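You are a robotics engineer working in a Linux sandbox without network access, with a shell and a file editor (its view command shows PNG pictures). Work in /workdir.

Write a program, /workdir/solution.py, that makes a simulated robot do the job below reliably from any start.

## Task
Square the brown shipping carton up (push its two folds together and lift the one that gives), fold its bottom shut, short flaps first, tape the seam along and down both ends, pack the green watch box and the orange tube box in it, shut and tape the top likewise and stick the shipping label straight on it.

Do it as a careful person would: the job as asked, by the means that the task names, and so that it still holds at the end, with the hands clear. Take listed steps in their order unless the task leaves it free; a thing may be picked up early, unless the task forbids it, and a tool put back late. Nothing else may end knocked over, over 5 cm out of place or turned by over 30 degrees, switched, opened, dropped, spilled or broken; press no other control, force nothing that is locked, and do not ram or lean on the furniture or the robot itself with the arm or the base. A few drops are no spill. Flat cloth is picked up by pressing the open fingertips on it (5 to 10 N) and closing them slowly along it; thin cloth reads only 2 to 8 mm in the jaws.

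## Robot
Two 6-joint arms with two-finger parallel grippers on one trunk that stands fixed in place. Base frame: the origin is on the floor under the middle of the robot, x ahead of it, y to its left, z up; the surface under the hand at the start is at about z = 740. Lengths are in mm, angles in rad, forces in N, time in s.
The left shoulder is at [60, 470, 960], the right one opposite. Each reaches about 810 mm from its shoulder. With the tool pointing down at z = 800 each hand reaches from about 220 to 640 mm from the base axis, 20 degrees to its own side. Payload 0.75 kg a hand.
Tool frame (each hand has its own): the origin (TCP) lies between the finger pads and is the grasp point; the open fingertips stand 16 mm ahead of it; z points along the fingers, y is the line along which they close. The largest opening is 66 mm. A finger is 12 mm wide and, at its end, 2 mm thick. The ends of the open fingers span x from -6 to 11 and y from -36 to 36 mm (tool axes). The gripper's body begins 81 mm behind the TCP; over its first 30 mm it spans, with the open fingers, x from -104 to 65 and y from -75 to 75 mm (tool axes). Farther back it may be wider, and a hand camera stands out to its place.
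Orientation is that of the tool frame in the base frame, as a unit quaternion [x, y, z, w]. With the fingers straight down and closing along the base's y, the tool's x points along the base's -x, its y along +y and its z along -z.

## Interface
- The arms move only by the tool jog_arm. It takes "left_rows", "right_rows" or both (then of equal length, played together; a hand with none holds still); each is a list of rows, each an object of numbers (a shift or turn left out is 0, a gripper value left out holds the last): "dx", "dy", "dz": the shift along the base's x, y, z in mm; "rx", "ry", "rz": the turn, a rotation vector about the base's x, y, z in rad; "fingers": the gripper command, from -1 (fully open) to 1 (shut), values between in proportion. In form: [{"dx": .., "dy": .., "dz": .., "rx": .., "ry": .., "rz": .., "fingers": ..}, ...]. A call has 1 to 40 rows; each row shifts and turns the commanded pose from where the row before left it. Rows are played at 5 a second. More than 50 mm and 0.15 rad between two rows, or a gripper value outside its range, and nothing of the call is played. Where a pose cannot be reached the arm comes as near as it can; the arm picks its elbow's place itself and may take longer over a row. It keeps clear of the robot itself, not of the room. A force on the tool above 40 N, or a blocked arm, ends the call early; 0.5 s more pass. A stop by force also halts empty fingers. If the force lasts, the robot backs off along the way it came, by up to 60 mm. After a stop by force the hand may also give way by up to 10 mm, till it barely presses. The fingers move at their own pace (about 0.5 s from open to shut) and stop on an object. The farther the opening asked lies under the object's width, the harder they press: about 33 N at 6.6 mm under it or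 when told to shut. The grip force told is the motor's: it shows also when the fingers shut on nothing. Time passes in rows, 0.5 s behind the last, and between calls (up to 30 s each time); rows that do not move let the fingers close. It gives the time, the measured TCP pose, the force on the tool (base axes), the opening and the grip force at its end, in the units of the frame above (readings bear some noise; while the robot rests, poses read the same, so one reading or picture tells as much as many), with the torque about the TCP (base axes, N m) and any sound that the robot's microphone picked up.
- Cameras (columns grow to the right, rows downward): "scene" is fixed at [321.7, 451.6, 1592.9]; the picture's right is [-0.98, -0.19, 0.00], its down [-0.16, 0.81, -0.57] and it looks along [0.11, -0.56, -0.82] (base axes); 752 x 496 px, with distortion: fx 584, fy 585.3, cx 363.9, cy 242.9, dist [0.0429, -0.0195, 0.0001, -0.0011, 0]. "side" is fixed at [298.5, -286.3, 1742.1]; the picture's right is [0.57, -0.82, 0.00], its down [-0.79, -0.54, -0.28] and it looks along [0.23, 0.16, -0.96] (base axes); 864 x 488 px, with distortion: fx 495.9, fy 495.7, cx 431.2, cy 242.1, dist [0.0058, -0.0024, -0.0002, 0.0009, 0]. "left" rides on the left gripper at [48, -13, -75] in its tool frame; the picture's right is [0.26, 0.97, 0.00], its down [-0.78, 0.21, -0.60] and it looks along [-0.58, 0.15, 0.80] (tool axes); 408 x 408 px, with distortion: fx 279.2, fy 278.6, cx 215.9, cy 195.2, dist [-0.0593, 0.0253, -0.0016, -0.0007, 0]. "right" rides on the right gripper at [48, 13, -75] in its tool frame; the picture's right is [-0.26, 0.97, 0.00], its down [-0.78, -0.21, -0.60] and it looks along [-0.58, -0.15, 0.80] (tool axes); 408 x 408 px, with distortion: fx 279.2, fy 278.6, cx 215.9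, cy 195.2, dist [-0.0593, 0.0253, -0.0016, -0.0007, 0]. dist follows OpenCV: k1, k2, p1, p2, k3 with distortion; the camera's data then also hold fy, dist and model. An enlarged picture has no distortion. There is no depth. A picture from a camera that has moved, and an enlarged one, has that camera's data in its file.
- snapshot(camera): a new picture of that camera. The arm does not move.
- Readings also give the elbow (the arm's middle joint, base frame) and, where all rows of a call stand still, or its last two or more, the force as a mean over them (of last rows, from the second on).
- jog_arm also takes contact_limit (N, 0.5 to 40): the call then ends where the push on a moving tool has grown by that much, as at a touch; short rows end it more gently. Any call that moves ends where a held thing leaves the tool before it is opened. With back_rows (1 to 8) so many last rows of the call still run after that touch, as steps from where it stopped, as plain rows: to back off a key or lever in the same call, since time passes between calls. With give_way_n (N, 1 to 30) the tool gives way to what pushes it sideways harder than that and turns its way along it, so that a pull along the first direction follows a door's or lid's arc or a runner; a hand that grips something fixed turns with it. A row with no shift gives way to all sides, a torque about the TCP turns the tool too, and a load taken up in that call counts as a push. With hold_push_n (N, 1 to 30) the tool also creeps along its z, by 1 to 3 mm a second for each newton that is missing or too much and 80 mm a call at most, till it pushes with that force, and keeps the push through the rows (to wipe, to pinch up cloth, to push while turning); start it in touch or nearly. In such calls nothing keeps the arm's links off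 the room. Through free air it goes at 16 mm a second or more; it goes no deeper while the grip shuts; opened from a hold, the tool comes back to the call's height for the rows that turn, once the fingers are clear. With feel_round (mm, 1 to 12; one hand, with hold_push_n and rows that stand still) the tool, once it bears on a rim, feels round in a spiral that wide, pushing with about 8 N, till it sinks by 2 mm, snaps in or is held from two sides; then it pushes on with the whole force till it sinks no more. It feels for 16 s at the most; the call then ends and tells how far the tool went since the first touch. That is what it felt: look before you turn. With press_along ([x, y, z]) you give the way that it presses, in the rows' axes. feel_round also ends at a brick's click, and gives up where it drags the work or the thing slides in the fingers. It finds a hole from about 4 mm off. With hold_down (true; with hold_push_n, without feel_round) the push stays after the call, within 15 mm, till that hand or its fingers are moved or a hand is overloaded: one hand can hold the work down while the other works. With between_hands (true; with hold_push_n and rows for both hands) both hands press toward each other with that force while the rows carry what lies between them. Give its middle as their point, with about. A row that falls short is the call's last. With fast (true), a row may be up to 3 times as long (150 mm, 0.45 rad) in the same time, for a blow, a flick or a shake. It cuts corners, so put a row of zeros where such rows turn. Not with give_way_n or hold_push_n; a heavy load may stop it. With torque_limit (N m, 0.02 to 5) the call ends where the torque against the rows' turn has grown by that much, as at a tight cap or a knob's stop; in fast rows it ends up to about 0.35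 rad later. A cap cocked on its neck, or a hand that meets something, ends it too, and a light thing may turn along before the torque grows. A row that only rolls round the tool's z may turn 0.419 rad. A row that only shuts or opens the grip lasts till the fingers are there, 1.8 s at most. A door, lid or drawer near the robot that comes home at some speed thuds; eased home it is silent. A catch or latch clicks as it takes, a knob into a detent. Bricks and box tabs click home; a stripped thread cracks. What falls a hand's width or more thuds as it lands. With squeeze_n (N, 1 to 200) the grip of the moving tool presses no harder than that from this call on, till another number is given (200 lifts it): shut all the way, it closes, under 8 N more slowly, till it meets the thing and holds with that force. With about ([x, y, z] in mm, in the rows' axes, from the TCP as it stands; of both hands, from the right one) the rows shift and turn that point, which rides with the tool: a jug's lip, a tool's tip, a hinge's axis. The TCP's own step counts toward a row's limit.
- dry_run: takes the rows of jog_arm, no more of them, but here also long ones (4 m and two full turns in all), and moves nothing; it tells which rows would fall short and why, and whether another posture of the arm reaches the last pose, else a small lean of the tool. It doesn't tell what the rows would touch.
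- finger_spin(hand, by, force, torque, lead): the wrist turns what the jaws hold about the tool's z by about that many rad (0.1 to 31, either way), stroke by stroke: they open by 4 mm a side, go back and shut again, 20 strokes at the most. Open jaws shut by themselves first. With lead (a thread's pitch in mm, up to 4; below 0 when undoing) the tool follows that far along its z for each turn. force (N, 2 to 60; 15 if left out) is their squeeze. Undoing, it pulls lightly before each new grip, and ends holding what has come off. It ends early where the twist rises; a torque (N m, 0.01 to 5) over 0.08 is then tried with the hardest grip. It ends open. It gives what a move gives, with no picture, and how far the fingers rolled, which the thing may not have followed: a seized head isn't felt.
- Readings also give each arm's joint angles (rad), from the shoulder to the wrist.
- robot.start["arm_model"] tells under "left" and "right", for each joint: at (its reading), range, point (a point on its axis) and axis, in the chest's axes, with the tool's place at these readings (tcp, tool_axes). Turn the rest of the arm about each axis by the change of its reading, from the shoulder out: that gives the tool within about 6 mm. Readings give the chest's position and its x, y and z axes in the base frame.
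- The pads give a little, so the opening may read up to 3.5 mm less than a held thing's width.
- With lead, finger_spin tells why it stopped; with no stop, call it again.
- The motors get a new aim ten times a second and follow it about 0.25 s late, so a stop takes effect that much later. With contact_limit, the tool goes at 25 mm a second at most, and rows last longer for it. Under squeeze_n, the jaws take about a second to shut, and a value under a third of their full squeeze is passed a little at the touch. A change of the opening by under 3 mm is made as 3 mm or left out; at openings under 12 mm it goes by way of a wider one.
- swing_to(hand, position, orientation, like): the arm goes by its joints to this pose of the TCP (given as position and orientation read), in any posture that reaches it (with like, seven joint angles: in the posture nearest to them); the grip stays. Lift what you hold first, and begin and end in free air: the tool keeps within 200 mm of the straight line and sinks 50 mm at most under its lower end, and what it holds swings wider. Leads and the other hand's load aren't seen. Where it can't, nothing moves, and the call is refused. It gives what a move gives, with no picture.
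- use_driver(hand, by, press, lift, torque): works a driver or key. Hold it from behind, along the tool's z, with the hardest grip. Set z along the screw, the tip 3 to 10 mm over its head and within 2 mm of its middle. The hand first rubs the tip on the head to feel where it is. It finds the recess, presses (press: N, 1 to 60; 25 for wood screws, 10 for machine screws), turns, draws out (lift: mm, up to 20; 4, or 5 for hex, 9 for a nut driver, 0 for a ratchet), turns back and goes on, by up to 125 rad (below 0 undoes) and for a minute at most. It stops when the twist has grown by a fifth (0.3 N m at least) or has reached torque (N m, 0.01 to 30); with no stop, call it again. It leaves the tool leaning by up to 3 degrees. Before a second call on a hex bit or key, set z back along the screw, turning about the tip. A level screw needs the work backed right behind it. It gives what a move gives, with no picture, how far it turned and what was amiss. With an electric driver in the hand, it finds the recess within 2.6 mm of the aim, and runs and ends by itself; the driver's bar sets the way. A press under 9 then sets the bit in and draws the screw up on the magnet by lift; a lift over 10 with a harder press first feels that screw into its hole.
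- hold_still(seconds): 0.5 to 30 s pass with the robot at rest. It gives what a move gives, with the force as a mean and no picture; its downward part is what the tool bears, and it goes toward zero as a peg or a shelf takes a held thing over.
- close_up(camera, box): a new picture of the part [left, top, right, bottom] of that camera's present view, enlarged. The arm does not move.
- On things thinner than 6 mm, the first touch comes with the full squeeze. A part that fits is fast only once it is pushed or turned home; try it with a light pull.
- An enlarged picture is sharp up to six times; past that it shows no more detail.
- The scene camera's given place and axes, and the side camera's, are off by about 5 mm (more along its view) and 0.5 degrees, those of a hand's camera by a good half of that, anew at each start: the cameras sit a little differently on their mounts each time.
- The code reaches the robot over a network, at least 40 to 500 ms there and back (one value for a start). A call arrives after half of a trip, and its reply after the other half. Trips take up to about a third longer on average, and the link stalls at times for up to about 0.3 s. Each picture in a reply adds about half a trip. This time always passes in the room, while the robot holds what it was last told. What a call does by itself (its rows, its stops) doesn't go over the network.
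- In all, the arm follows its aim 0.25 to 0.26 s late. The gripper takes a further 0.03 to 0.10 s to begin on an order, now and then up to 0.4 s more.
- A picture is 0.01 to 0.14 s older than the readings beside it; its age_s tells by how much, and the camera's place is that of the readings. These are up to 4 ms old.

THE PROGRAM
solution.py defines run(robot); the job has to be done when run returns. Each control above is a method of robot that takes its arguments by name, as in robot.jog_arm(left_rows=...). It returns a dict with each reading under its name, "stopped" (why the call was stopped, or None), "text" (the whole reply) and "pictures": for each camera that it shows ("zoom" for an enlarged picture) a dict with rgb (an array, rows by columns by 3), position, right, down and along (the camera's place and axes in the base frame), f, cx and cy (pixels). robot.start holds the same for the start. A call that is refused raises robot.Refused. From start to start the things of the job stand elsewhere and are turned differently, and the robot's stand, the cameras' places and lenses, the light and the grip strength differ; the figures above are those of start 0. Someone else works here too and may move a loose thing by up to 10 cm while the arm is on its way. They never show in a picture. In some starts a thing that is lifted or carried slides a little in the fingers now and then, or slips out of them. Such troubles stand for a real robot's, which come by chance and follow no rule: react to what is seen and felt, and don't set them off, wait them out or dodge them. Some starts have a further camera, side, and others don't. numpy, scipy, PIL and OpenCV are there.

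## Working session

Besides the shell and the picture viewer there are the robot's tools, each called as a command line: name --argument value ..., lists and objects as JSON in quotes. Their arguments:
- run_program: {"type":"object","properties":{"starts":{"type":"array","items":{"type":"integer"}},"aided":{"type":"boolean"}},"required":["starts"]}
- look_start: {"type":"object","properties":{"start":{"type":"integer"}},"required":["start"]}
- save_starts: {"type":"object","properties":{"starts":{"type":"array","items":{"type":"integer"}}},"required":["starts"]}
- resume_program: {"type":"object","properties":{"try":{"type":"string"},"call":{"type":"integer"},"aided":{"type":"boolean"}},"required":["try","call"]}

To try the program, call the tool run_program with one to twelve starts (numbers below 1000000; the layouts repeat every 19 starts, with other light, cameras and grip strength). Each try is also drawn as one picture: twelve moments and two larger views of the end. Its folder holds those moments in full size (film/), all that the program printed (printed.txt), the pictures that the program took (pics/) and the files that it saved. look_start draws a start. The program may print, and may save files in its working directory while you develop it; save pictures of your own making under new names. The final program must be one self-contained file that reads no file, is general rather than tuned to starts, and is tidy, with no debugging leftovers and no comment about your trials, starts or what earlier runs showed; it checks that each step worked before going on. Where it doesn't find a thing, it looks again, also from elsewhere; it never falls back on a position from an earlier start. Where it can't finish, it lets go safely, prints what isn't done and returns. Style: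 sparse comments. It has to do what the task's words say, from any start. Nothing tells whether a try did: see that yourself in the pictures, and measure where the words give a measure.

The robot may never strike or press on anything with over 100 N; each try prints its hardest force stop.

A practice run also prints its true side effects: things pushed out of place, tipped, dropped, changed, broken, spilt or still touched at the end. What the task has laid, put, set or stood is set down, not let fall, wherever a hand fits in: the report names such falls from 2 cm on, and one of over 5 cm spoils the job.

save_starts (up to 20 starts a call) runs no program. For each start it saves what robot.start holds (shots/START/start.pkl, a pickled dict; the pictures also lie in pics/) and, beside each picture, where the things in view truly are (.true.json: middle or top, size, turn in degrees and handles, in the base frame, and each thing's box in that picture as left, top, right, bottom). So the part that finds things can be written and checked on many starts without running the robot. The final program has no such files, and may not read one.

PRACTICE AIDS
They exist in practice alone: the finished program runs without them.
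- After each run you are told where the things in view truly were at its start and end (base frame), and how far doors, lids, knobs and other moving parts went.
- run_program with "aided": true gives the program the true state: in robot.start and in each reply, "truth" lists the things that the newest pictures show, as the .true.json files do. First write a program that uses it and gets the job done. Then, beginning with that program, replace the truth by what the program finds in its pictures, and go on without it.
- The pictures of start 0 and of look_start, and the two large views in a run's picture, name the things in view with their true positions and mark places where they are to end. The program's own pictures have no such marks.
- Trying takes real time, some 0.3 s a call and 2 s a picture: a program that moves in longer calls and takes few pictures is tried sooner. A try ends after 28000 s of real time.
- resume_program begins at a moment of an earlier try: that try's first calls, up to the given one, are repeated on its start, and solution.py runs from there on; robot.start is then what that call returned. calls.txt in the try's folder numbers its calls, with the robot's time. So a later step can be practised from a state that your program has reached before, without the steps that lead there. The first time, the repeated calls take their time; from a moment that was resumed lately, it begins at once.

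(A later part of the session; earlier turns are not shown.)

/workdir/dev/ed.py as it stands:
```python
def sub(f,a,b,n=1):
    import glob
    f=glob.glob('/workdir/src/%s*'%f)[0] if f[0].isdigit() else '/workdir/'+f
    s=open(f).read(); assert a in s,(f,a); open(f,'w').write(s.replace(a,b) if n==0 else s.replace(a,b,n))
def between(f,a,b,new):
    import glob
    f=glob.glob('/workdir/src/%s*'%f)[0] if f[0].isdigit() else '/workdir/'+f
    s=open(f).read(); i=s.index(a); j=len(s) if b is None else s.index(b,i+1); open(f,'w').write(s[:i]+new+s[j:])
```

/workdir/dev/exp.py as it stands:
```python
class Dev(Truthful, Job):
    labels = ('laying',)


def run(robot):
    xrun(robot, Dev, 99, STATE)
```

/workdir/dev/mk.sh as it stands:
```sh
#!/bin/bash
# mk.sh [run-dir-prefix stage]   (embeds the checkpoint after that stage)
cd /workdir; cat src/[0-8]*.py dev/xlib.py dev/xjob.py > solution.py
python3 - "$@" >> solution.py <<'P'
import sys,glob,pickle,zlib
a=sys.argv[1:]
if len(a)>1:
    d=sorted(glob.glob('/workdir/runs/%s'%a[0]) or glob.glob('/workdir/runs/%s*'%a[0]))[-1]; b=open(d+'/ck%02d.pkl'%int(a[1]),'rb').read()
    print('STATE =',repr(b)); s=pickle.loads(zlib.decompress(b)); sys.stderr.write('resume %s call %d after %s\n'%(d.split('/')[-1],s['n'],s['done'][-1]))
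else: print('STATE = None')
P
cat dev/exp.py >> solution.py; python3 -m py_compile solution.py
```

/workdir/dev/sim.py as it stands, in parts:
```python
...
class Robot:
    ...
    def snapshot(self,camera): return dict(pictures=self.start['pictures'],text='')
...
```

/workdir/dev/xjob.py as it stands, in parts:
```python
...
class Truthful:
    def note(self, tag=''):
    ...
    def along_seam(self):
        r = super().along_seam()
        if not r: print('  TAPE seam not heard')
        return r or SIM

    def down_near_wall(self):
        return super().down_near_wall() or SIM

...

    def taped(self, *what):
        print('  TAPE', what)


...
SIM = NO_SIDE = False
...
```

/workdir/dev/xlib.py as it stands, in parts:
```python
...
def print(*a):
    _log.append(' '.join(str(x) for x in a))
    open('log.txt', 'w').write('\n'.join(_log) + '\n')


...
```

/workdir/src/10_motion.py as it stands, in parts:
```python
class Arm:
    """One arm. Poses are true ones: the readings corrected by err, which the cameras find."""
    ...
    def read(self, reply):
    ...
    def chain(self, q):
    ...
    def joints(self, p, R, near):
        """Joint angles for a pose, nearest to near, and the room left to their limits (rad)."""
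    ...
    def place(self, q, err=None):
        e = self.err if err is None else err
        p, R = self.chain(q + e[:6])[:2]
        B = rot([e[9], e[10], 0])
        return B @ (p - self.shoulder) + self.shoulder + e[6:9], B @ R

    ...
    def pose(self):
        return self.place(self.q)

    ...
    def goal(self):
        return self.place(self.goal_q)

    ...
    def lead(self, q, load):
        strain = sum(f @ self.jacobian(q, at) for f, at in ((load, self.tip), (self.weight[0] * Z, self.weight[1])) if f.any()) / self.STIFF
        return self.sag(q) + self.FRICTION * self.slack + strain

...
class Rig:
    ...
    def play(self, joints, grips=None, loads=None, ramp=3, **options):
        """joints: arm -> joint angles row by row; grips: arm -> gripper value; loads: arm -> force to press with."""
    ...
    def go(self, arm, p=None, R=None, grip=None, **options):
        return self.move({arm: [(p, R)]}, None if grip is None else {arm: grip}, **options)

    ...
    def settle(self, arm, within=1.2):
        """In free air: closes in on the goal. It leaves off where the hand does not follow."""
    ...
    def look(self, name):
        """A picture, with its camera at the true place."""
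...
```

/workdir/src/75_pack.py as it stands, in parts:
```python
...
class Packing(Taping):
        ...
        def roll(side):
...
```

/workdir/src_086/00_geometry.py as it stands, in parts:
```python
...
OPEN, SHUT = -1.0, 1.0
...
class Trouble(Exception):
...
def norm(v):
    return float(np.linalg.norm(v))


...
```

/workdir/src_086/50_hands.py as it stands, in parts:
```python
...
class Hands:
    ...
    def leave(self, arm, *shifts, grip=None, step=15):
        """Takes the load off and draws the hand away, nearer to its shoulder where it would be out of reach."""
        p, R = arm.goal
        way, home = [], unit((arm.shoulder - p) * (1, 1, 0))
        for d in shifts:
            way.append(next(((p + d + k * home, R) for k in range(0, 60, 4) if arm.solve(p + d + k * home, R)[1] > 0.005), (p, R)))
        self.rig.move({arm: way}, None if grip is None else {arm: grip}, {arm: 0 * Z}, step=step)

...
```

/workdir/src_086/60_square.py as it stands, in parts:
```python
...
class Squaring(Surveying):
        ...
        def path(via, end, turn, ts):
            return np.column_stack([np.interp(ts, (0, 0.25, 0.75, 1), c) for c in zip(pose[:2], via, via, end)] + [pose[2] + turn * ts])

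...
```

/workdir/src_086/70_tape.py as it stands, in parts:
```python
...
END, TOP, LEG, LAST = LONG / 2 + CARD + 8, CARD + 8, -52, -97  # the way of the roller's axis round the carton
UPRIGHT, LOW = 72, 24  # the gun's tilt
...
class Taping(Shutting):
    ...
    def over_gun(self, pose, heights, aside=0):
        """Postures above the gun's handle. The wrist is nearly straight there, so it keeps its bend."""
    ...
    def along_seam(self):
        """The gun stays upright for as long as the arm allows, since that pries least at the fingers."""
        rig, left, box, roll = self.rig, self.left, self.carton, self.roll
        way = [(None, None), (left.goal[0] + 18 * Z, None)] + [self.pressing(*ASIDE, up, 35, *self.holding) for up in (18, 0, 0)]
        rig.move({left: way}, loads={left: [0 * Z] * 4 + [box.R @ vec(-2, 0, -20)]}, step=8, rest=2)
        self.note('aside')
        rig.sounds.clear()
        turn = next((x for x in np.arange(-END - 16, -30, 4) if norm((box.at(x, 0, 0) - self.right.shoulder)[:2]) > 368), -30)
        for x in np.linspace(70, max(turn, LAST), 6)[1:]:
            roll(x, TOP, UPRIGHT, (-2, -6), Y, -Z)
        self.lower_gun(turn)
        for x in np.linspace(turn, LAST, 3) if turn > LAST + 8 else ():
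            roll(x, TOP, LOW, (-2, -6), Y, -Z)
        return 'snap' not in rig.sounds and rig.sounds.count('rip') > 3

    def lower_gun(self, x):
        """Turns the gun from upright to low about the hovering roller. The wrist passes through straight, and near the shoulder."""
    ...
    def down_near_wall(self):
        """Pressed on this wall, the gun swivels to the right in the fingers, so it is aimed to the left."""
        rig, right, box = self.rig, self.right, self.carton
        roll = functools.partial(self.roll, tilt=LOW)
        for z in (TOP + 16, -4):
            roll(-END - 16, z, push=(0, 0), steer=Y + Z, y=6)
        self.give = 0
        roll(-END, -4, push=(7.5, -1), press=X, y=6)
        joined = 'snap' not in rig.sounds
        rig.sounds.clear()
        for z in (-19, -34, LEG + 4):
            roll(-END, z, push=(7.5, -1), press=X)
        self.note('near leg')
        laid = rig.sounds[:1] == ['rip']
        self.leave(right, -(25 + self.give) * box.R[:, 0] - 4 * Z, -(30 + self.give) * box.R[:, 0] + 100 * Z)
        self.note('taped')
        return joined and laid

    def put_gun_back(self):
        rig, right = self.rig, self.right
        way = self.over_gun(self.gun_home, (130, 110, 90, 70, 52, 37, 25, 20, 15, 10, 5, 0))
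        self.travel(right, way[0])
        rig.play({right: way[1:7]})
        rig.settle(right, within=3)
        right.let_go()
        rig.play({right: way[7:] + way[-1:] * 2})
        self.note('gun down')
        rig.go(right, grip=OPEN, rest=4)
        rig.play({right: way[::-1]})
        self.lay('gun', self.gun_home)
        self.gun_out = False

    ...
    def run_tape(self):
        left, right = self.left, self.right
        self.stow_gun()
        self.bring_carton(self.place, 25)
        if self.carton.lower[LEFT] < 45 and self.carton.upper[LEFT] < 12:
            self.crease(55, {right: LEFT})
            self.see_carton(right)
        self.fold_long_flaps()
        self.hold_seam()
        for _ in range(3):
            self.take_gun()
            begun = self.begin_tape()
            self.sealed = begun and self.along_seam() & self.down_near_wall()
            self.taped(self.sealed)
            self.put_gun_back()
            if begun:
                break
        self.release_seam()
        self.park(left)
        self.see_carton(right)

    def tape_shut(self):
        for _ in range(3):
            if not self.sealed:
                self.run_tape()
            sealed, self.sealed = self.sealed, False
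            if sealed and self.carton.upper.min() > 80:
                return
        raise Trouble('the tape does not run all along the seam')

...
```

```bash
cd /workdir; ls runs/086_start88 | head -30; awk '$0 ~ / 4(2[5-9]|3[0-9]|4[0-3])\./' runs/086_start88/calls.txt | cut -c1-260 | head -20; cat dev/xlib.py | head -80
```

```text
calls.txt
ck00.pkl
ck01.pkl
ck02.pkl
ck03.pkl
ck04.pkl
ck05.pkl
ck06.pkl
ck07.pkl
ck08.pkl
ck09.pkl
ck10.pkl
ck11.pkl
ck12.pkl
ck13.pkl
d001_flat.pkl
d002_leaflet.pkl
d003_flat.pkl
d004_flat.pkl
d005_gun.pkl
d006_label.pkl
d007_green.pkl
d008_orange.pkl
d009_board.pkl
d010_leaflet.pkl
d011_flat.pkl
d012_flap.pkl
d013_flat.pkl
d014_flat.pkl
d015_flap.pkl
297 426.2 s jog_arm
298 431.2 s jog_arm
299 433.6 s jog_arm
300 434.4 s jog_arm
301 435.2 s jog_arm
302 436.0 s jog_arm
303 437.6 s jog_arm
304 439.6 s jog_arm
305 442.5 s jog_arm


import pickle, time, zlib
np.set_printoptions(precision=2, suppress=True, linewidth=200)
_log = []


def print(*a):
    _log.append(' '.join(str(x) for x in a))
    open('log.txt', 'w').write('\n'.join(_log) + '\n')


JOBS = []
TR, RAW, GAUGE = {}, {}, [np.zeros(3), 0.0]
_heard = Rig.heard


def gauged(t):
    R = rot_z(GAUGE[1]); t = dict(t)
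    for k in ('centre', 'pivot'):
        if k in t: t[k] = R @ vec(*t[k]) + GAUGE[0]
    if 'handles' in t: t['handles'] = [R @ vec(*h) + GAUGE[0] for h in t['handles']]
    if 'axis' in t: t['axis'] = R @ vec(*t['axis'])
    if 'yaw' in t: t['yaw'] = t['yaw'] + math.degrees(GAUGE[1])
    return t


def heard(self, r):
    for t in (r.get('truth') or []):
        n = t['name'].replace('brown shipping ', ''); RAW[n] = t; TR[n] = gauged(t)
    for k, n in NAMES.items():
        job = JOBS and JOBS[0]
        if job and k in job.things and k in job.poses and n in TR and any(t['name'] == n for t in r.get('truth') or []):
            d = true_pose(k)[:2] - job.poses[k][:2]
            if norm(d) > 14 and (k, tuple(np.round(d / 10))) not in JOBS:
                JOBS.append((k, tuple(np.round(d / 10)))); print('  MOVED', k, np.round(d), 'yaw', round(TR[n]['yaw']), 'tilt', TR[n].get('tilt'), 'z', TR[n]['centre'][2], 't=%.0f' % getattr(self, 'last', {}).get('time_s', 0))
    if 'left_position' in r:
        self.last = r
        self.calls = getattr(self, 'calls', 0) + 1
        extra = [l for l in r['text'].split('\n') if not l.startswith(('left_', 'right_', 'chest', 'time_s', 'left joints', 'right joints', 'truth', 'stops so far'))]
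        if any(extra) and self.calls > 1:
            print('  NOTE', ' / '.join(extra)[:200])
    return _heard(self, r)


Rig.heard = heard


def show(rig, arm, tag=''):
    p, R = arm.pose
    print(tag, arm.name[0], 't=%.0f' % rig.last['time_s'], p, 'lag', arm.goal[0] - p, 'a%.1f' % np.degrees(norm(unrot(R @ arm.goal[1].T))), 'F', arm.force, 'op', arm.opening)


def true_flat():
    if 'carton' not in TR:
        a = rad(TR['carton left wall']['yaw']) if 0 else math.atan2(*(TR['carton back wall']['centre'] - TR['carton left wall']['centre'])[1::-1])
        return vec(*(TR['carton left wall']['centre'][:2] + 105 * rot_z(a)[:2, 0]), a)
    c = TR['carton']; a = rad(c['yaw'])
    return vec(c['centre'][0] + 75 * math.cos(a), c['centre'][1] + 75 * math.sin(a), a)


def ang(n):
    return TR['carton ' + n]['now']


QNEAR = vec(0.6, 0.4, 1.3, 0, 1.2, 0)


def angs():
    return ' '.join('%s=%.0f' % (''.join(w[0] for w in n.split()[1:]), t['now']) for n, t in sorted(TR.items()) if 'now' in t and (abs(t['now']) > 0.5 and 'back wall' not in n))



NAMES = {'green': 'green watch box', 'orange': 'orange tube box', 'gun': 'red tape gun', 'label': 'shipping label', 'board': 'order board', 'leaflet': 'carton leaflet'}


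def true_pose(name):
    try:
        if name == 'flat': return true_flat()
        t = TR[NAMES[name]]
```

```bash
cd /workdir; python3 - <<'P'
exec(open('dev/ed.py').read())
between('10','    def settle(self','    def look(','''    def settle(self, *arms, within=1.2, tries=3):
        """In free air: closes in on the goal. It leaves off where a hand does not follow."""
        before = dict.fromkeys(arms, math.inf)
        for _ in range(tries):
            off = {arm: norm(arm.pose[0] - arm.goal[0]) for arm in before}
            before = {arm: gap for arm, gap in off.items() if within < gap < max(5, 0.7 * before[arm])}
            if not before:
                break
            goals = {arm: [arm.goal_q] for arm in before}
            for arm in before:
                arm.bias = arm.joints(*arm.aim, arm.q)[0] - arm.q - arm.lead(arm.q, arm.load)
                arm.goal_q = arm.q.copy()
            self.play(goals)

''')
P
cat > solution.py <<'P'
import numpy as np
def run(robot):
    s=robot.start
    for k in ('time_s','right_position','right_orientation','right_force','right_torque','right_joint angles','right_opening'): print(k,s.get(k))
    r=robot.snapshot(camera='scene')
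    for t in r.get('truth',[]):
        if 'gun' in t['name']: print(t)
P
```

```text
(no output)
```

resume_program --try "086_start88" --call 302 --aided true

```text
start 88: the program ran to its end; ended at 436 s after 1 calls; force stops 0; side effects: post carton front bottom is still touched; post gun is still touched; picture: runs/088_start88/film.png
truly, at the start (base frame, mm): brown shipping carton middle [495.0, -155.0, 742.0], turned -93.0 degrees; green watch box middle [389.0, 143.0, 770.0], turned -154.0 degrees; brown shipping carton inside top [448.0, -153.0, 818.0], turned -93.0 degrees; orange tube box middle [503.0, 274.0, 768.0], turned 94.0 degrees; shipping label middle [628.0, 120.0, 815.0], turned -103.0 degrees; brown shipping carton front bottom flap middle [404.0, -151.0, 742.0], turned to 0.0 degrees (shut 90.0, open 0.0); brown shipping carton left bottom flap middle [409.0, -121.0, 748.0], turned to 0.0 degrees (shut 90.0, open 0.0); brown shipping carton back bottom flap middle [397.0, -301.0, 751.0], turned to 0.0 degrees (shut 90.0, open 0.0); brown shipping carton right bottom flap middle [400.0, -331.0, 744.0], turned to -0.0 degrees (shut 90.0, open 0.0); brown shipping carton left wall middle [496.0, -125.0, 748.0], turned to 2.0 degrees (shut 90.0, open 0.0); brown shipping carton back wall middle [488.0, -305.0, 751.0], turned to 178.0 degrees (shut 90.0, open 0.0); brown shipping carton right wall middle [487.0, -335.0, 744.0], turned to 2.0 degrees (shut 90.0, open 0.0); order board middle [433.0, 194.0, 744.0], turned -75.0 degrees; brown shipping carton left top flap middle [584.0, -129.0, 748.0], turned to 0.0 degrees (shut 90.0, open 0.0); brown shipping carton front top flap middle [586.0, -159.0, 742.0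], turned to 0.0 degrees (shut 90.0, open 0.0); brown shipping carton back top flap middle [580.0, -309.0, 751.0], turned to 0.0 degrees (shut 90.0, open 0.0)
truly, at the end (base frame, mm): brown shipping carton middle [391.0, -32.0, 869.0], turned -174.0 degrees; green watch box middle [389.0, 143.0, 770.0], turned -154.0 degrees; brown shipping carton inside top [398.0, -108.0, 916.0], turned -174.0 degrees; orange tube box middle [503.0, 274.0, 768.0], turned 94.0 degrees; shipping label middle [628.0, 120.0, 815.0], turned -103.0 degrees; brown shipping carton front bottom flap middle [395.0, -70.0, 922.0], turned to 90.0 degrees (shut 90.0, open 0.0); red tape gun middle [487.0, -511.0, 769.0], turned 0.0 degrees; brown shipping carton left bottom flap middle [466.0, -101.0, 917.0], turned to 91.9 degrees (shut 90.0, open 0.0); brown shipping carton back bottom flap middle [401.0, -147.0, 922.0], turned to 90.5 degrees (shut 90.0, open 0.0); brown shipping carton right bottom flap middle [329.0, -115.0, 917.0], turned to 92.4 degrees (shut 90.0, open 0.0); brown shipping carton left wall middle [504.0, -98.0, 869.0], turned to 89.6 degrees (shut 90.0, open 0.0); brown shipping carton right wall middle [292.0, -119.0, 869.0], turned to 89.6 degrees (shut 90.0, open 0.0); brown shipping carton back wall middle [405.0, -185.0, 869.0], turned to 90.4 degrees (shut 90.0, open 0.0); brown shipping carton front top flap middle [391.0, -32.0, 778.0], turned to 0.2 degrees (shut 90.0, open 0.0); brown shipping carton left top flap middle [504.0, -98.0, 782.0], turned to 0.0 degrees (shut 90.0, open 0.0); brown shipping carton right top flap middle [291.0, -118.0, 782.0], turned to -0.0 degrees (shut 90.0, open 0.0)
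truly, parts that move: brown shipping carton front bottom flap turns from 90 (shut) to 0 (open) degrees: 0 at the start, -5.5 to 90.3 on the way, 90 at the end; brown shipping carton left bottom flap turns from 90 (shut) to 0 (open) degrees: 0 at the start, 0 to 165.8 on the way, 91.9 at the end; brown shipping carton back bottom flap turns from 90 (shut) to 0 (open) degrees: 0 at the start, -70.2 to 90.6 on the way, 90.5 at the end; brown shipping carton right bottom flap turns from 90 (shut) to 0 (open) degrees: -0 at the start, -0.1 to 168.2 on the way, 92.4 at the end; brown shipping carton left wall turns from 90 (shut) to 0 (open) degrees: 2 at the start, 2 to 135 on the way, 89.6 at the end; brown shipping carton back wall turns from 90 (shut) to 0 (open) degrees: 178 at the start, 45 to 178 on the way, 90.4 at the end; brown shipping carton right wall turns from 90 (shut) to 0 (open) degrees: 2 at the start, 2 to 135 on the way, 89.6 at the end; brown shipping carton left top flap turns from 90 (shut) to 0 (open) degrees: 0 at the start, 0 to 0 on the way, 0 at the end
time_s 436.0
right_position [450.0, -516.7, 792.0]
right_orientation [-0.028, 0.924, 0.005, 0.381]
right_force [-4.9, -0.5, 35.8]
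right_torque [-0.01, -0.03, -0.05]
right_joint angles [-0.209, 0.363, 0.0, 2.463, -0.391, -0.478, 0.15]
right_opening 21.8
{'name': 'red tape gun', 'centre': [487.0, -511.0, 769.0], 'size': [307.0, 125.0, 58.0], 'yaw': 0.0, 'tilt': 0, 'foot_top_z': [740.0, 798.0], 'handles': [[393.0, -529.0, 769.0]]}
```

resume_program --try "086_start88" --call 299 --aided true

```text
start 88: the program ran to its end; ended at 434 s after 1 calls; force stops 0; side effects: post carton front bottom is still touched; post gun is still touched; picture: runs/089_start88/film.png
truly, at the start (base frame, mm): brown shipping carton middle [495.0, -155.0, 742.0], turned -93.0 degrees; green watch box middle [389.0, 143.0, 770.0], turned -154.0 degrees; brown shipping carton inside top [448.0, -153.0, 818.0], turned -93.0 degrees; orange tube box middle [503.0, 274.0, 768.0], turned 94.0 degrees; shipping label middle [628.0, 120.0, 815.0], turned -103.0 degrees; brown shipping carton front bottom flap middle [404.0, -151.0, 742.0], turned to 0.0 degrees (shut 90.0, open 0.0); brown shipping carton left bottom flap middle [409.0, -121.0, 748.0], turned to 0.0 degrees (shut 90.0, open 0.0); brown shipping carton back bottom flap middle [397.0, -301.0, 751.0], turned to 0.0 degrees (shut 90.0, open 0.0); brown shipping carton right bottom flap middle [400.0, -331.0, 744.0], turned to -0.0 degrees (shut 90.0, open 0.0); brown shipping carton left wall middle [496.0, -125.0, 748.0], turned to 2.0 degrees (shut 90.0, open 0.0); brown shipping carton back wall middle [488.0, -305.0, 751.0], turned to 178.0 degrees (shut 90.0, open 0.0); brown shipping carton right wall middle [487.0, -335.0, 744.0], turned to 2.0 degrees (shut 90.0, open 0.0); order board middle [433.0, 194.0, 744.0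], turned -75.0 degrees; brown shipping carton left top flap middle [584.0, -129.0, 748.0], turned to 0.0 degrees (shut 90.0, open 0.0); brown shipping carton front top flap middle [586.0, -159.0, 742.0], turned to 0.0 degrees (shut 90.0, open 0.0); brown shipping carton back top flap middle [580.0, -309.0, 751.0], turned to 0.0 degrees (shut 90.0, open 0.0)
truly, at the end (base frame, mm): brown shipping carton middle [391.0, -32.0, 869.0], turned -174.0 degrees; green watch box middle [389.0, 143.0, 770.0], turned -154.0 degrees; brown shipping carton inside top [398.0, -108.0, 916.0], turned -174.0 degrees; orange tube box middle [503.0, 274.0, 768.0], turned 94.0 degrees; shipping label middle [628.0, 120.0, 815.0], turned -103.0 degrees; brown shipping carton front bottom flap middle [395.0, -70.0, 922.0], turned to 90.0 degrees (shut 90.0, open 0.0); red tape gun middle [487.0, -511.0, 769.0], turned 0.0 degrees; brown shipping carton left bottom flap middle [466.0, -102.0, 917.0], turned to 92.1 degrees (shut 90.0, open 0.0); brown shipping carton back bottom flap middle [401.0, -147.0, 922.0], turned to 90.5 degrees (shut 90.0, open 0.0); brown shipping carton right bottom flap middle [330.0, -115.0, 916.0], turned to 92.6 degrees (shut 90.0, open 0.0); brown shipping carton left wall middle [504.0, -98.0, 869.0], turned to 89.6 degrees (shut 90.0, open 0.0); brown shipping carton right wall middle [292.0, -119.0, 869.0], turned to 89.6 degrees (shut 90.0, open 0.0); brown shipping carton back wall middle [405.0, -185.0, 869.0], turned to 90.4 degrees (shut 90.0, open 0.0); brown shipping carton front top flap middle [391.0, -32.0, 778.0], turned to -0.1 degrees (shut 90.0, open 0.0); brown shipping carton left top flap middle [504.0, -98.0, 782.0], turned to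 0.0 degrees (shut 90.0, open 0.0); brown shipping carton right top flap middle [292.0, -119.0, 782.0], turned to -0.0 degrees (shut 90.0, open 0.0)
truly, parts that move: brown shipping carton front bottom flap turns from 90 (shut) to 0 (open) degrees: 0 at the start, -5.5 to 90.3 on the way, 90 at the end; brown shipping carton left bottom flap turns from 90 (shut) to 0 (open) degrees: 0 at the start, 0 to 165.8 on the way, 92.1 at the end; brown shipping carton back bottom flap turns from 90 (shut) to 0 (open) degrees: 0 at the start, -70.2 to 90.6 on the way, 90.5 at the end; brown shipping carton right bottom flap turns from 90 (shut) to 0 (open) degrees: -0 at the start, -0.1 to 168.2 on the way, 92.6 at the end; brown shipping carton left wall turns from 90 (shut) to 0 (open) degrees: 2 at the start, 2 to 135 on the way, 89.6 at the end; brown shipping carton back wall turns from 90 (shut) to 0 (open) degrees: 178 at the start, 45 to 178 on the way, 90.4 at the end; brown shipping carton right wall turns from 90 (shut) to 0 (open) degrees: 2 at the start, 2 to 135 on the way, 89.6 at the end; brown shipping carton left top flap turns from 90 (shut) to 0 (open) degrees: 0 at the start, 0 to 0 on the way, 0 at the end
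time_s 433.6
right_position [449.6, -516.3, 792.8]
right_orientation [-0.027, 0.923, 0.002, 0.383]
right_force [-6.7, 0.2, 13.7]
right_torque [0.21, -0.13, 0.26]
right_joint angles [-0.204, 0.361, 0.0, 2.468, -0.367, -0.485, 0.133]
right_opening 21.8
{'name': 'red tape gun', 'centre': [487.0, -511.0, 769.0], 'size': [307.0, 125.0, 58.0], 'yaw': 0.0, 'tilt': 0, 'foot_top_z': [740.0, 798.0], 'handles': [[393.0, -529.0, 769.0]]}
```

```bash
cd /workdir; dev/mk.sh; cat > /tmp/t.py <<'P'
import sys,pickle,zlib
sys.path.insert(0,'/workdir')
from solution import *
import builtins
print=builtins.print
d=pickle.loads(zlib.decompress(open('/workdir/runs/086_start88/ck04.pkl','rb').read()))
a=Arm.__new__(Arm); a.__dict__.update(d['arms']['right'])
print('err',a.err.round(3))
for q in ([-0.204, 0.361, 2.468, -0.367, -0.485, 0.133],):
    q=np.array(q); print(a.chain(q)[0], a.place(q)[0], a.place(q)[1][:,2])
print(d['job']['gun_home'])
class J: pass
j=J(); j.right=a
for q in Taping.over_gun(j,d['job']['gun_home'],(25,0)): print(q, a.chain(q)[0], a.place(q)[0], a.place(q)[1][:,2])
P
python3 /tmp/t.py; dev/lg 086_start88 "" | grep -n -A3 "^gun  \|match gun" | cut -c1-200 | head -20
```

```text
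err [-0.03  0.   -0.    0.05 -0.   -0.02  1.33 -1.98  0.54  0.    0.   -0.74  0.69  0.59  0.   -0.   -0.  ]
[ 449.69 -516.59  792.71] [ 450.7  -532.54  793.92] [ 0.71 -0.01 -0.7 ]
[ 491.5  -508.88    0.09]
[-0.2   0.38  2.47 -0.37 -0.47  0.13] [ 445.14 -515.16  784.83] [ 446.23 -530.87  786.  ] [ 0.69 -0.01 -0.72]
[-0.2   0.46  2.43 -0.37 -0.47  0.13] [ 445.11 -515.25  759.93] [ 446.23 -530.87  761.  ] [ 0.66 -0.   -0.75]
9:  match gun     [ 491 -509]    5 views 3 clear 0.65 shown 2.5 like 0.98 err [-3  1] -0
10-  match label   [635 116]  -14 views 3 clear 0.60 shown 2.0 like 0.92 err [4 0] -1
11-  match green   [397 140]  205 views 3 clear 0.50 shown 2.0 like 0.93 err [5 1] -1
12-  match orange  [510 270]   94 views 3 clear 0.53 shown 2.2 like 0.76 err [5 0] -1
--
123:  match gun     [ 492 -509]    5 views 4 clear 0.66 shown 2.8 like 0.99 err [-2  1] -0
124:  match gun     [ 492 -510]    5 views 4 clear 0.68 shown 1.3 like 1.00 err [-2  0] -0
125:gun        t=369 L [ -4 -10   7] [ 1  2 14] op 0.0 22.4 [ 402 -114  922] yaw 6 tilt 0 skew 0 [93 88 94 90] [ 0 -1  0  2]
126-      roller [ 185 -456   28] off in gun [ 3 -2 -3] turn [-0.2  0.9  0. ] T [-0.1  0.2  0. ] gauge 0.0
127-ready      t=379 L [ -4 -11   7] [ 0 -2 19] R [146   3 -62] [10  5 -3] op 0.0 22.1 [ 402 -114  922] yaw 6 tilt 0 skew 0 [93 88 94 90] [ 0 -1  0  2]
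128-      roller [140   6 -63] off in gun [ 0 -6 -3] turn [-0.2  1.1 -0.7] T [-0.   0.2  0. ] gauge 4.0
--
344:  match gun     [ 489 -515]   -1 views 4 clear 0.64 shown 3.1 like 0.97 err [-2  0] -1
345:  match gun     [ 489 -515]   -2 views 4 clear 0.60 shown 1.7 like 0.96 err [-2  0] -2
346:gun        t=852 L [  1 -14   7] [-1  6 16] op 0.0 22.4 [ 400 -103  848] yaw 3 tilt 0 skew -0 [90 87 90 90] [90 90 90 90]
347-      roller [ 194 -485  103] off in gun [ 0 -5 -4] turn [-0.2  0.9 -0.9] T [-0.1  0.2  0. ] gauge 2.9
348-ready      t=863 L [  1 -15   7] [-6  4 20] R [143   0 -66] [ 2  1 -5] op 0.0 22.4 [ 400 -103  848] yaw 3 tilt 0 skew -0 [90 87 90 90] [90 90 90 90]
349-      roller [132  10 -66] off in gun [ -2 -11 -10] turn [-0.3  1.9 -2.1] T [ 0.1  0.1 -0.1] gauge 12.8
```

```bash
cd /workdir; grep -n "retrying" src/*.py; python3 - <<'P'
exec(open('dev/ed.py').read())
sub('70','''        rig.play({right: way[7:] + way[-1:] * 2})
        self.note('gun down')
        rig.go(right, grip=OPEN, rest=4)
        rig.play({right: way[::-1]})
''','''        rig.play({right: way[7:] + way[-1:] * 2}, contact_limit=20)
        self.note('gun down')
        rig.go(right, grip=OPEN, rest=4)
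        rig.play({right: [q for q in way[::-1] if right.place(q)[0][2] > right.pose[0][2]]})
''')
sub('70','''        self.lower_gun(turn)
        for x in np.linspace(turn, LAST, 3) if turn > LAST + 8 else ():
            roll(x, TOP, LOW, (-2, -6), Y, -Z)
        return 'snap' not in rig.sounds and rig.sounds.count('rip') > 3
''','''        if 'snap' not in rig.sounds:
            self.lower_gun(turn)
            for x in np.linspace(turn, LAST, 3) if turn > LAST + 8 else ():
                roll(x, TOP, LOW, (-2, -6), Y, -Z)
        if 'snap' not in rig.sounds and rig.sounds.count('rip') > 3:
            return True
        self.leave(self.right, (25 + self.give) * Z, 80 * Z + 20 * box.R[:, 0])
        return False
''')
sub('70','''            roll(-END, z, push=(7.5, -1), press=X)
''','''            roll(-END, z, push=(7.5, -1), press=X, y=4)
''')
sub('70','begun and self.along_seam() & self.down_near_wall()','begun and self.along_seam() and self.down_near_wall()')
between('70','    def tape_shut(self','    def taped(','''    def tape_shut(self):
        if not self.sealed:
            self.run_tape()
        sealed, self.sealed = self.sealed, False
        if not sealed or self.carton.upper.min() < 80:
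            raise Trouble('the tape does not run all along the seam')

''')
sub('85','tries=8','tries=10')
sub('dev/xjob.py','''        r = super().along_seam()
        if not r: print('  TAPE seam not heard')
        return r or SIM''','''        if SIM: self.rig.sounds = type('L', (list,), dict(clear=lambda s: None))(['rip'] * 5)
        r = super().along_seam()
        if not r: print('  TAPE seam not heard')
        return r or SIM''')
P
cat src/65_shut.py; dev/mk.sh; time dev/simall "0 4 5 11 13 18"; grep -E 'TROUBLE|GAVE|Error|== end' /tmp/sim_{0,4,5,11,13,18}.log
```

```text
src/50_hands.py:17:        self.tried, self.retrying = set(), False
src/60_square.py:296:        within = min(within, 10) if self.retrying else within
src/85_job.py:49:                self.retrying = trouble is not None


ACROSS, ASIDE = (-8, -22), (8, 50)  # where the left fingertip holds the shut flaps, before and after the first tape is on


class Shutting(Squaring):
    on_seam = False

    def crease(self, bend, sides):
        """Bends flaps in or out; sides: arm -> side. The back of a finger bears on the flap's edge, so the push is nearly upright."""
        rig, box = self.rig, self.carton
        sense, slope, beyond, ways = np.sign(bend), 15, 24, {}
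        angles = np.r_[np.linspace(0, sense * min(abs(bend), 90 - slope), 7), np.linspace(90, bend, 4) if bend > 90 else []]
        for arm, side in sides.items():
            _, along, out, _ = box.hinge(side)

            def fold(lean, flip, aside):
                way, R0 = [], rot(rad(lean) * pointing(sense * out, slope - 90)) @ chisel(sense * out, WEDGE + slope, flip)
                R1 = rot(rad(0.7 * lean) * out) @ chisel(out, 90, flip)
                ahead = R0 @ vec(0, flip * math.sin(rad(WEDGE)), math.cos(rad(WEDGE))) * beyond
                for a in sense * np.maximum(sense * angles, sense * box.upper[side]):
                    past = max(0, a - 90 + slope)
                    edge = box.on_flap(side, a, FLAP, aside, CARD * (sense > 0))[0]
                    way.append(with_point(vec(0, -2 * flip, 16), edge + rot(-rad(past) * along) @ ahead, rot(past / 50 * unrot(R1 @ R0.T)) @ R0))
                return [(way[0][0] + 20 * Z, R0)] + way

            sign = -1 if side == NEAR else 1
            options = [(sign * l, f, sign * y) for l in (0, 15, 30, -15) for y in (0, -12, 12, -24) for f in (1, -1)]
            others = np.delete(box.panels(), [side, 4 + side], 0)
            _, ways[arm], q = self.choose(arm, fold, options, self.around(arm, ('carton',), [others]), -4, opening=0)
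            arm.tip = TIP
            self.travel(arm, q, SHUT)
        self.carton_still_there()
        rig.settle(*sides)
        rig.move({arm: way[1:2] for arm, way in ways.items()}, step=7)
        for i, a in enumerate(angles):
            rig.move({arm: [way[1 + i]] for arm, way in ways.items()}, loads=dict.fromkeys(sides, -np.interp(abs(a), (22, 50), (22, 4)) * Z), step=5, rest=2 * (i == 0))
            self.note('fold %d' % a)
        rig.move({arm: way[-2:-5:-1] for arm, way in ways.items()}, loads=dict.fromkeys(sides, 0 * Z), step=12)
        for arm, side in sides.items():
            self.leave(arm, 30 * Z, 70 * Z)
            box.upper[side] = 0.55 * (bend - 11 * sense)
        box.skew *= 0.4
        self.note('creased')

    def nip(self, side):
        """Squeezes a folded short flap against its wall."""
        rig, right, box = self.rig, self.right, self.carton
        hinge, along, out, _ = box.hinge(side)
        right.tip = TIP

        def straddle(lean, flip, aside):
            R = rot(rad(lean) * out) @ frame(-Z, flip * out)
            return [with_point(TIP, hinge + aside * along + x * out + z * Z, R) for x, z in ((-20, 55), (-22, -34), (-3, -34))]

        sign = 1 if side == FAR else -1
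        options = [(sign * l, f, sign * y) for l in (18, 26, 10, 0) for y in (0, -12, 12) for f in (1, -1)]
        others = np.delete(box.panels(), [side, 4 + side], 0)
        option, way, q = self.choose(right, straddle, options, self.around(right, ('carton',), [others]), -4, opening=[65, 65, 14])
        self.travel(right, q, OPEN)
        self.carton_still_there()
        rig.settle(right)
        rig.move({right: way[1:2]}, loads={right: -3 * Z}, step=10)
        self.note('astride')
        if right.point[2] > box.p[2] - 20:
            raise Trouble('a finger landed on the wall')
        for t in (0.33, 0.66, 1):
            rig.move({right: [(way[1][0] + t * (way[2][0] - way[1][0]), None)]}, {right: 1 - (65 - 53 * t) / 33}, step=4, squeeze_n=14, rest=2)
            self.note('nip %.1f' % t)
        rig.move({right: way[1:2]}, {right: OPEN}, {right: 0 * Z}, step=8, squeeze_n=200)
        rig.move({right: way[:1]}, step=15)
        box.upper[side] = 92
        self.note('nipped')

    def fold_long_flaps(self):
        """The hands push the long flaps against each other, so that the carton stays put."""
        rig, left, right, box = self.rig, self.left, self.right, self.carton
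        sides, r = {left: LEFT, right: RIGHT}, 54
        start = box.upper[[LEFT, RIGHT]]
        even = max(45, start.max())
        bends = np.linspace(0, even - start.min(), 9)
        angles = np.vstack([np.minimum(start + bends[:, None], even), np.linspace((even, even), (90, 90), 5)[1:]]).T
        ways, loads = {}, {}
        for (arm, side), turning in zip(sides.items(), angles):
            sign = 1 if arm is left else -1

            def push(heading, flip):
                way = [with_point(TIP, box.on_flap(side, a, r, 8 if arm is left else 22, CARD + off)[0],
                                  chisel(box.heading(-sign * (90 - heading)), np.clip(a + 48, 8, 35 if arm is left else 42), flip))
                       for a, off in [(turning[0], 22)] + [(a, 1) for a in turning]]
                return way + [self.pressing(x, y, up, 35, heading, flip) for x, y in (ACROSS, ASIDE) for up in (0, 20) if arm is left]

            option, ways[arm], q = self.choose(arm, push, [(h, f) for h in ((12, 25, 0) if arm is left else (0, -12, 12)) for f in (1, -1)],
                                               self.around(arm, ('carton', 'arm')), opening=0)
            loads[arm] = [-box.on_flap(side, a, 0)[1] * min(260, 20 + 7 * (a - turning[0])) / r for a in turning]
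            arm.tip = TIP
            self.travel(arm, q, SHUT)
            if arm is left:
                self.holding = option
        self.carton_still_there()
        rig.settle(left, right)
        for i in range(len(angles[0])):
            rig.move({arm: [way[1 + i]] for arm, way in ways.items()}, loads={arm: f[i] for arm, f in loads.items()}, step=8)
            self.note('fold %d %d' % tuple(angles[:, i]))
        rig.move({left: [(None, None)], right: [(None, None)]}, loads={left: -6 * Z, right: -10 * Z}, rest=2)
        box.upper[:] = 90
        self.note('folded')
        if max(left.point[2], right.point[2]) > box.p[2] + 22:
            raise Trouble('the long flaps did not go down')

    def pressing(self, x, y, up, pitch, heading, flip):
        return with_point(TIP, self.carton.at(x, y, CARD + 2 + up), chisel(self.carton.heading(heading - 90), pitch, flip))

    def hold_seam(self):
        """The back of the left finger slides across the seam and holds both flaps."""
        way = [self.pressing(ACROSS[0], y, up, pitch, *self.holding) for y, up, pitch in ((15, 9, 28), (ACROSS[1], 9, 28), (ACROSS[1], 0, 35))]
        self.rig.move({self.left: way}, loads={self.left: [-3 * Z, -3 * Z, -14 * Z]}, step=6, rest=2)
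        self.on_seam = True
        self.note('palm')
        if self.left.opening > 0.8:
            raise Trouble('a finger caught in the seam')
        self.leave(self.right, 20 * Z, 60 * Z - 60 * self.carton.R[:, 1])
        self.see_carton(self.right)
        if self.carton.upper.min() < 72:
            raise Trouble('the flaps are not shut')

    def release_seam(self):
        """The finger rolls onto its tip first, since lifted flat it may cling to the card."""
        left, self.on_seam = self.left, False
        x, y, _ = (left.point - self.carton.p) @ self.carton.R
        pitch = next((a for a in range(58, 35, -3) if left.solve(*self.pressing(x, y, 25, a, *self.holding))[1] > 0.02), 35)
        self.rig.move({left: [self.pressing(x, y, up, pitch, *self.holding) for up in (0, 25)]}, loads={left: [-8 * Z, 0 * Z]}, step=8, turn=0.07)
        self.leave(left, 50 * Z + 40 * Y)

    def fold_short_flap(self, side):
        """Bent far enough, the flap stays lying flat."""
        right = self.right
        if self.carton.upper[side] < 48:
            self.bring_carton(self.place, 20)
            self.crease(125, {right: side})
            self.see_carton(right)
        if 40 < self.carton.upper[side] < 82:
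            self.nip(side)
            self.see_carton(right)
        if self.carton.upper[side] < 76:
            raise Trouble('a short flap does not lie flat')

    def splay(self):
        """Both long flaps at once, so that the carton does not tip."""
        if self.carton.upper[[LEFT, RIGHT]].max() > -22:
            self.crease(-80, {self.left: LEFT, self.right: RIGHT})
            self.park(self.left)
            self.see_carton(self.right)
        if self.carton.upper[[LEFT, RIGHT]].max() > -18:
            raise Trouble('the long flaps do not stay apart')
/tmp/sim_0.log:== end t=868 calls 422 cpu 11
/tmp/sim_4.log:== end t=907 calls 432 cpu 14
/tmp/sim_5.log:== end t=865 calls 414 cpu 11
/tmp/sim_11.log:== end t=849 calls 414 cpu 12
/tmp/sim_13.log:== end t=893 calls 431 cpu 11
/tmp/sim_18.log:== end t=850 calls 407 cpu 10
real	0m37.129s
user	1m10.491s
sys	0m0.337s
```

```bash
cd /workdir; dev/mk.sh 086_start99 7
```

```text
resume 086_start99 call 510 after pack the green box
```

resume_program --try "086_start99" --call 510 --aided true

```text
start 99: the program ran to its end; ended at 1334 s after 326 calls; force stops 0; side effects: none; picture: runs/090_start99/film.png
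truly, at the start (base frame, mm): brown shipping carton middle [382.0, -276.0, 742.0], turned -83.0 degrees; green watch box middle [401.0, -6.0, 770.0], turned -123.0 degrees; brown shipping carton inside top [335.0, -282.0, 818.0], turned -83.0 degrees; orange tube box middle [261.0, 107.0, 764.0], turned 10.0 degrees; shipping label middle [517.0, -24.0, 815.0], turned -107.0 degrees; brown shipping carton back wall middle [399.0, -425.0, 751.0], turned to 178.0 degrees (shut 90.0, open 0.0); brown shipping carton back bottom flap middle [309.0, -436.0, 751.0], turned to 0.0 degrees (shut 90.0, open 0.0); brown shipping carton left wall middle [379.0, -246.0, 748.0], turned to 2.0 degrees (shut 90.0, open 0.0); brown shipping carton front bottom flap middle [291.0, -287.0, 742.0], turned to 0.0 degrees (shut 90.0, open 0.0); brown shipping carton left bottom flap middle [292.0, -257.0, 748.0], turned to 0.0 degrees (shut 90.0, open 0.0); brown shipping carton back top flap middle [490.0, -415.0, 751.0], turned to 0.0 degrees (shut 90.0, open 0.0); order board middle [336.0, 26.0, 744.0], turned -78.0 degrees; brown shipping carton front top flap middle [473.0, -266.0, 742.0], turned to 0.0 degrees (shut 90.0, open 0.0); brown shipping carton left top flap middle [465.0, -236.0, 748.0], turned to 0.0 degrees (shut 90.0, open 0.0); red tape gun middle [386.0, -651.0, 769.0], turned 12.0 degrees; label feeder middle [542.0, -31.0, 777.0], turned -107.0 degrees
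truly, at the end (base frame, mm): brown shipping carton middle [365.0, -111.0, 795.0], turned 2.0 degrees; green watch box middle [368.0, -171.0, 768.0], turned -102.0 degrees; brown shipping carton inside top [367.0, -188.0, 748.0], turned 2.0 degrees; orange tube box middle [369.0, -179.0, 808.0], turned 92.0 degrees; shipping label middle [368.0, -148.0, 850.0], turned -87.0 degrees; brown shipping carton back top flap middle [370.0, -226.0, 848.0], turned to 90.2 degrees (shut 90.0, open 0.0); brown shipping carton left top flap middle [300.0, -190.0, 844.0], turned to 89.9 degrees (shut 90.0, open 0.0); brown shipping carton back wall middle [371.0, -265.0, 795.0], turned to 90.6 degrees (shut 90.0, open 0.0); brown shipping carton front top flap middle [366.0, -149.0, 848.0], turned to 90.2 degrees (shut 90.0, open 0.0); brown shipping carton right top flap middle [437.0, -186.0, 844.0], turned to 89.9 degrees (shut 90.0, open 0.0); brown shipping carton left wall middle [261.0, -191.0, 795.0], turned to 89.3 degrees (shut 90.0, open 0.0); brown shipping carton back bottom flap middle [370.0, -227.0, 742.0], turned to 89.9 degrees (shut 90.0, open 0.0); brown shipping carton left bottom flap middle [300.0, -190.0, 746.0], turned to 89.7 degrees (shut 90.0, open 0.0); brown shipping carton right wall middle [475.0, -184.0, 795.0], turned to 89.4 degrees (shut 90.0, open 0.0); brown shipping carton front bottom flap middle [366.0, -149.0, 742.0], turned to 89.9 degrees (shut 90.0, open 0.0); red tape gun middle [391.0, -654.0, 769.0], turned 11.0 degrees
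truly, parts that move: brown shipping carton back wall turns from 90 (shut) to 0 (open) degrees: 178 at the start, 45 to 178 on the way, 90.6 at the end; brown shipping carton back bottom flap turns from 90 (shut) to 0 (open) degrees: 0 at the start, -75.5 to 90.5 on the way, 89.9 at the end; brown shipping carton left wall turns from 90 (shut) to 0 (open) degrees: 2 at the start, 2 to 135 on the way, 89.3 at the end; brown shipping carton front bottom flap turns from 90 (shut) to 0 (open) degrees: 0 at the start, -3.1 to 89.9 on the way, 89.9 at the end; brown shipping carton left bottom flap turns from 90 (shut) to 0 (open) degrees: 0 at the start, 0 to 165.1 on the way, 89.7 at the end; brown shipping carton back top flap turns from 90 (shut) to 0 (open) degrees: 0 at the start, -73.4 to 90.4 on the way, 90.2 at the end; brown shipping carton front top flap turns from 90 (shut) to 0 (open) degrees: 0 at the start, -66.7 to 90.2 on the way, 90.2 at the end; brown shipping carton left top flap turns from 90 (shut) to 0 (open) degrees: 0 at the start, 0 to 165.3 on the way, 89.9 at the end
```

```bash
cd /workdir; dev/lg "" "^==|TROUBLE|GAVE|VISION|TAPE|askew|force on|thud|crack|planned|match orange|gripped|inside" | cut -c1-220
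```

```text
#### 090_start99
== 8 pack the orange box t=854 calls 510 cpu 1
  match orange  [263 108]   10 views 3 clear 0.56 shown 3.0 like 0.76 err [-3  0] -0
  planned ('orange', np.float64(6.6), ('right', array([-7.06,  0.  , 19.22]), array([-0.31, -0.  , -0.95]), array([ 369.44, -255.56,    0.01])))
  match orange  [263 109]   10 views 3 clear 0.51 shown 1.5 like 0.81 err [-3  0] -0
gripped    t=887 op 65.8 41.2 [ 370 -255  849] yaw -0 tilt 1 skew -0 [  1 -32   0 -36] [90 89 90 90]
  match orange  [ 370 -247]   91 views 3 clear 0.62 shown 2.7 like 0.70 err [0 0] 1
  match orange  [ 376 -245]   90 views 3 clear 0.38 shown 2.5 like 0.48 err [6 1] 0
  inside orange [   1.33    8.74 -108.  ]
== 9 fold the far short flap of the top t=919 calls 554 cpu 8
== 10 fold the near short flap of the top t=1000 calls 611 cpu 15
== 11 fold the long flaps of the top and tape them t=1050 calls 648 cpu 18
  TAPE (True,)
== 12 stick the label on t=1238 calls 777 cpu 26
  planned ('askew', 1.3566580442414733)
== 13 put the tape gun back and clear the hands t=1327 calls 835 cpu 30
== end t=1334 calls 836 cpu 30
```

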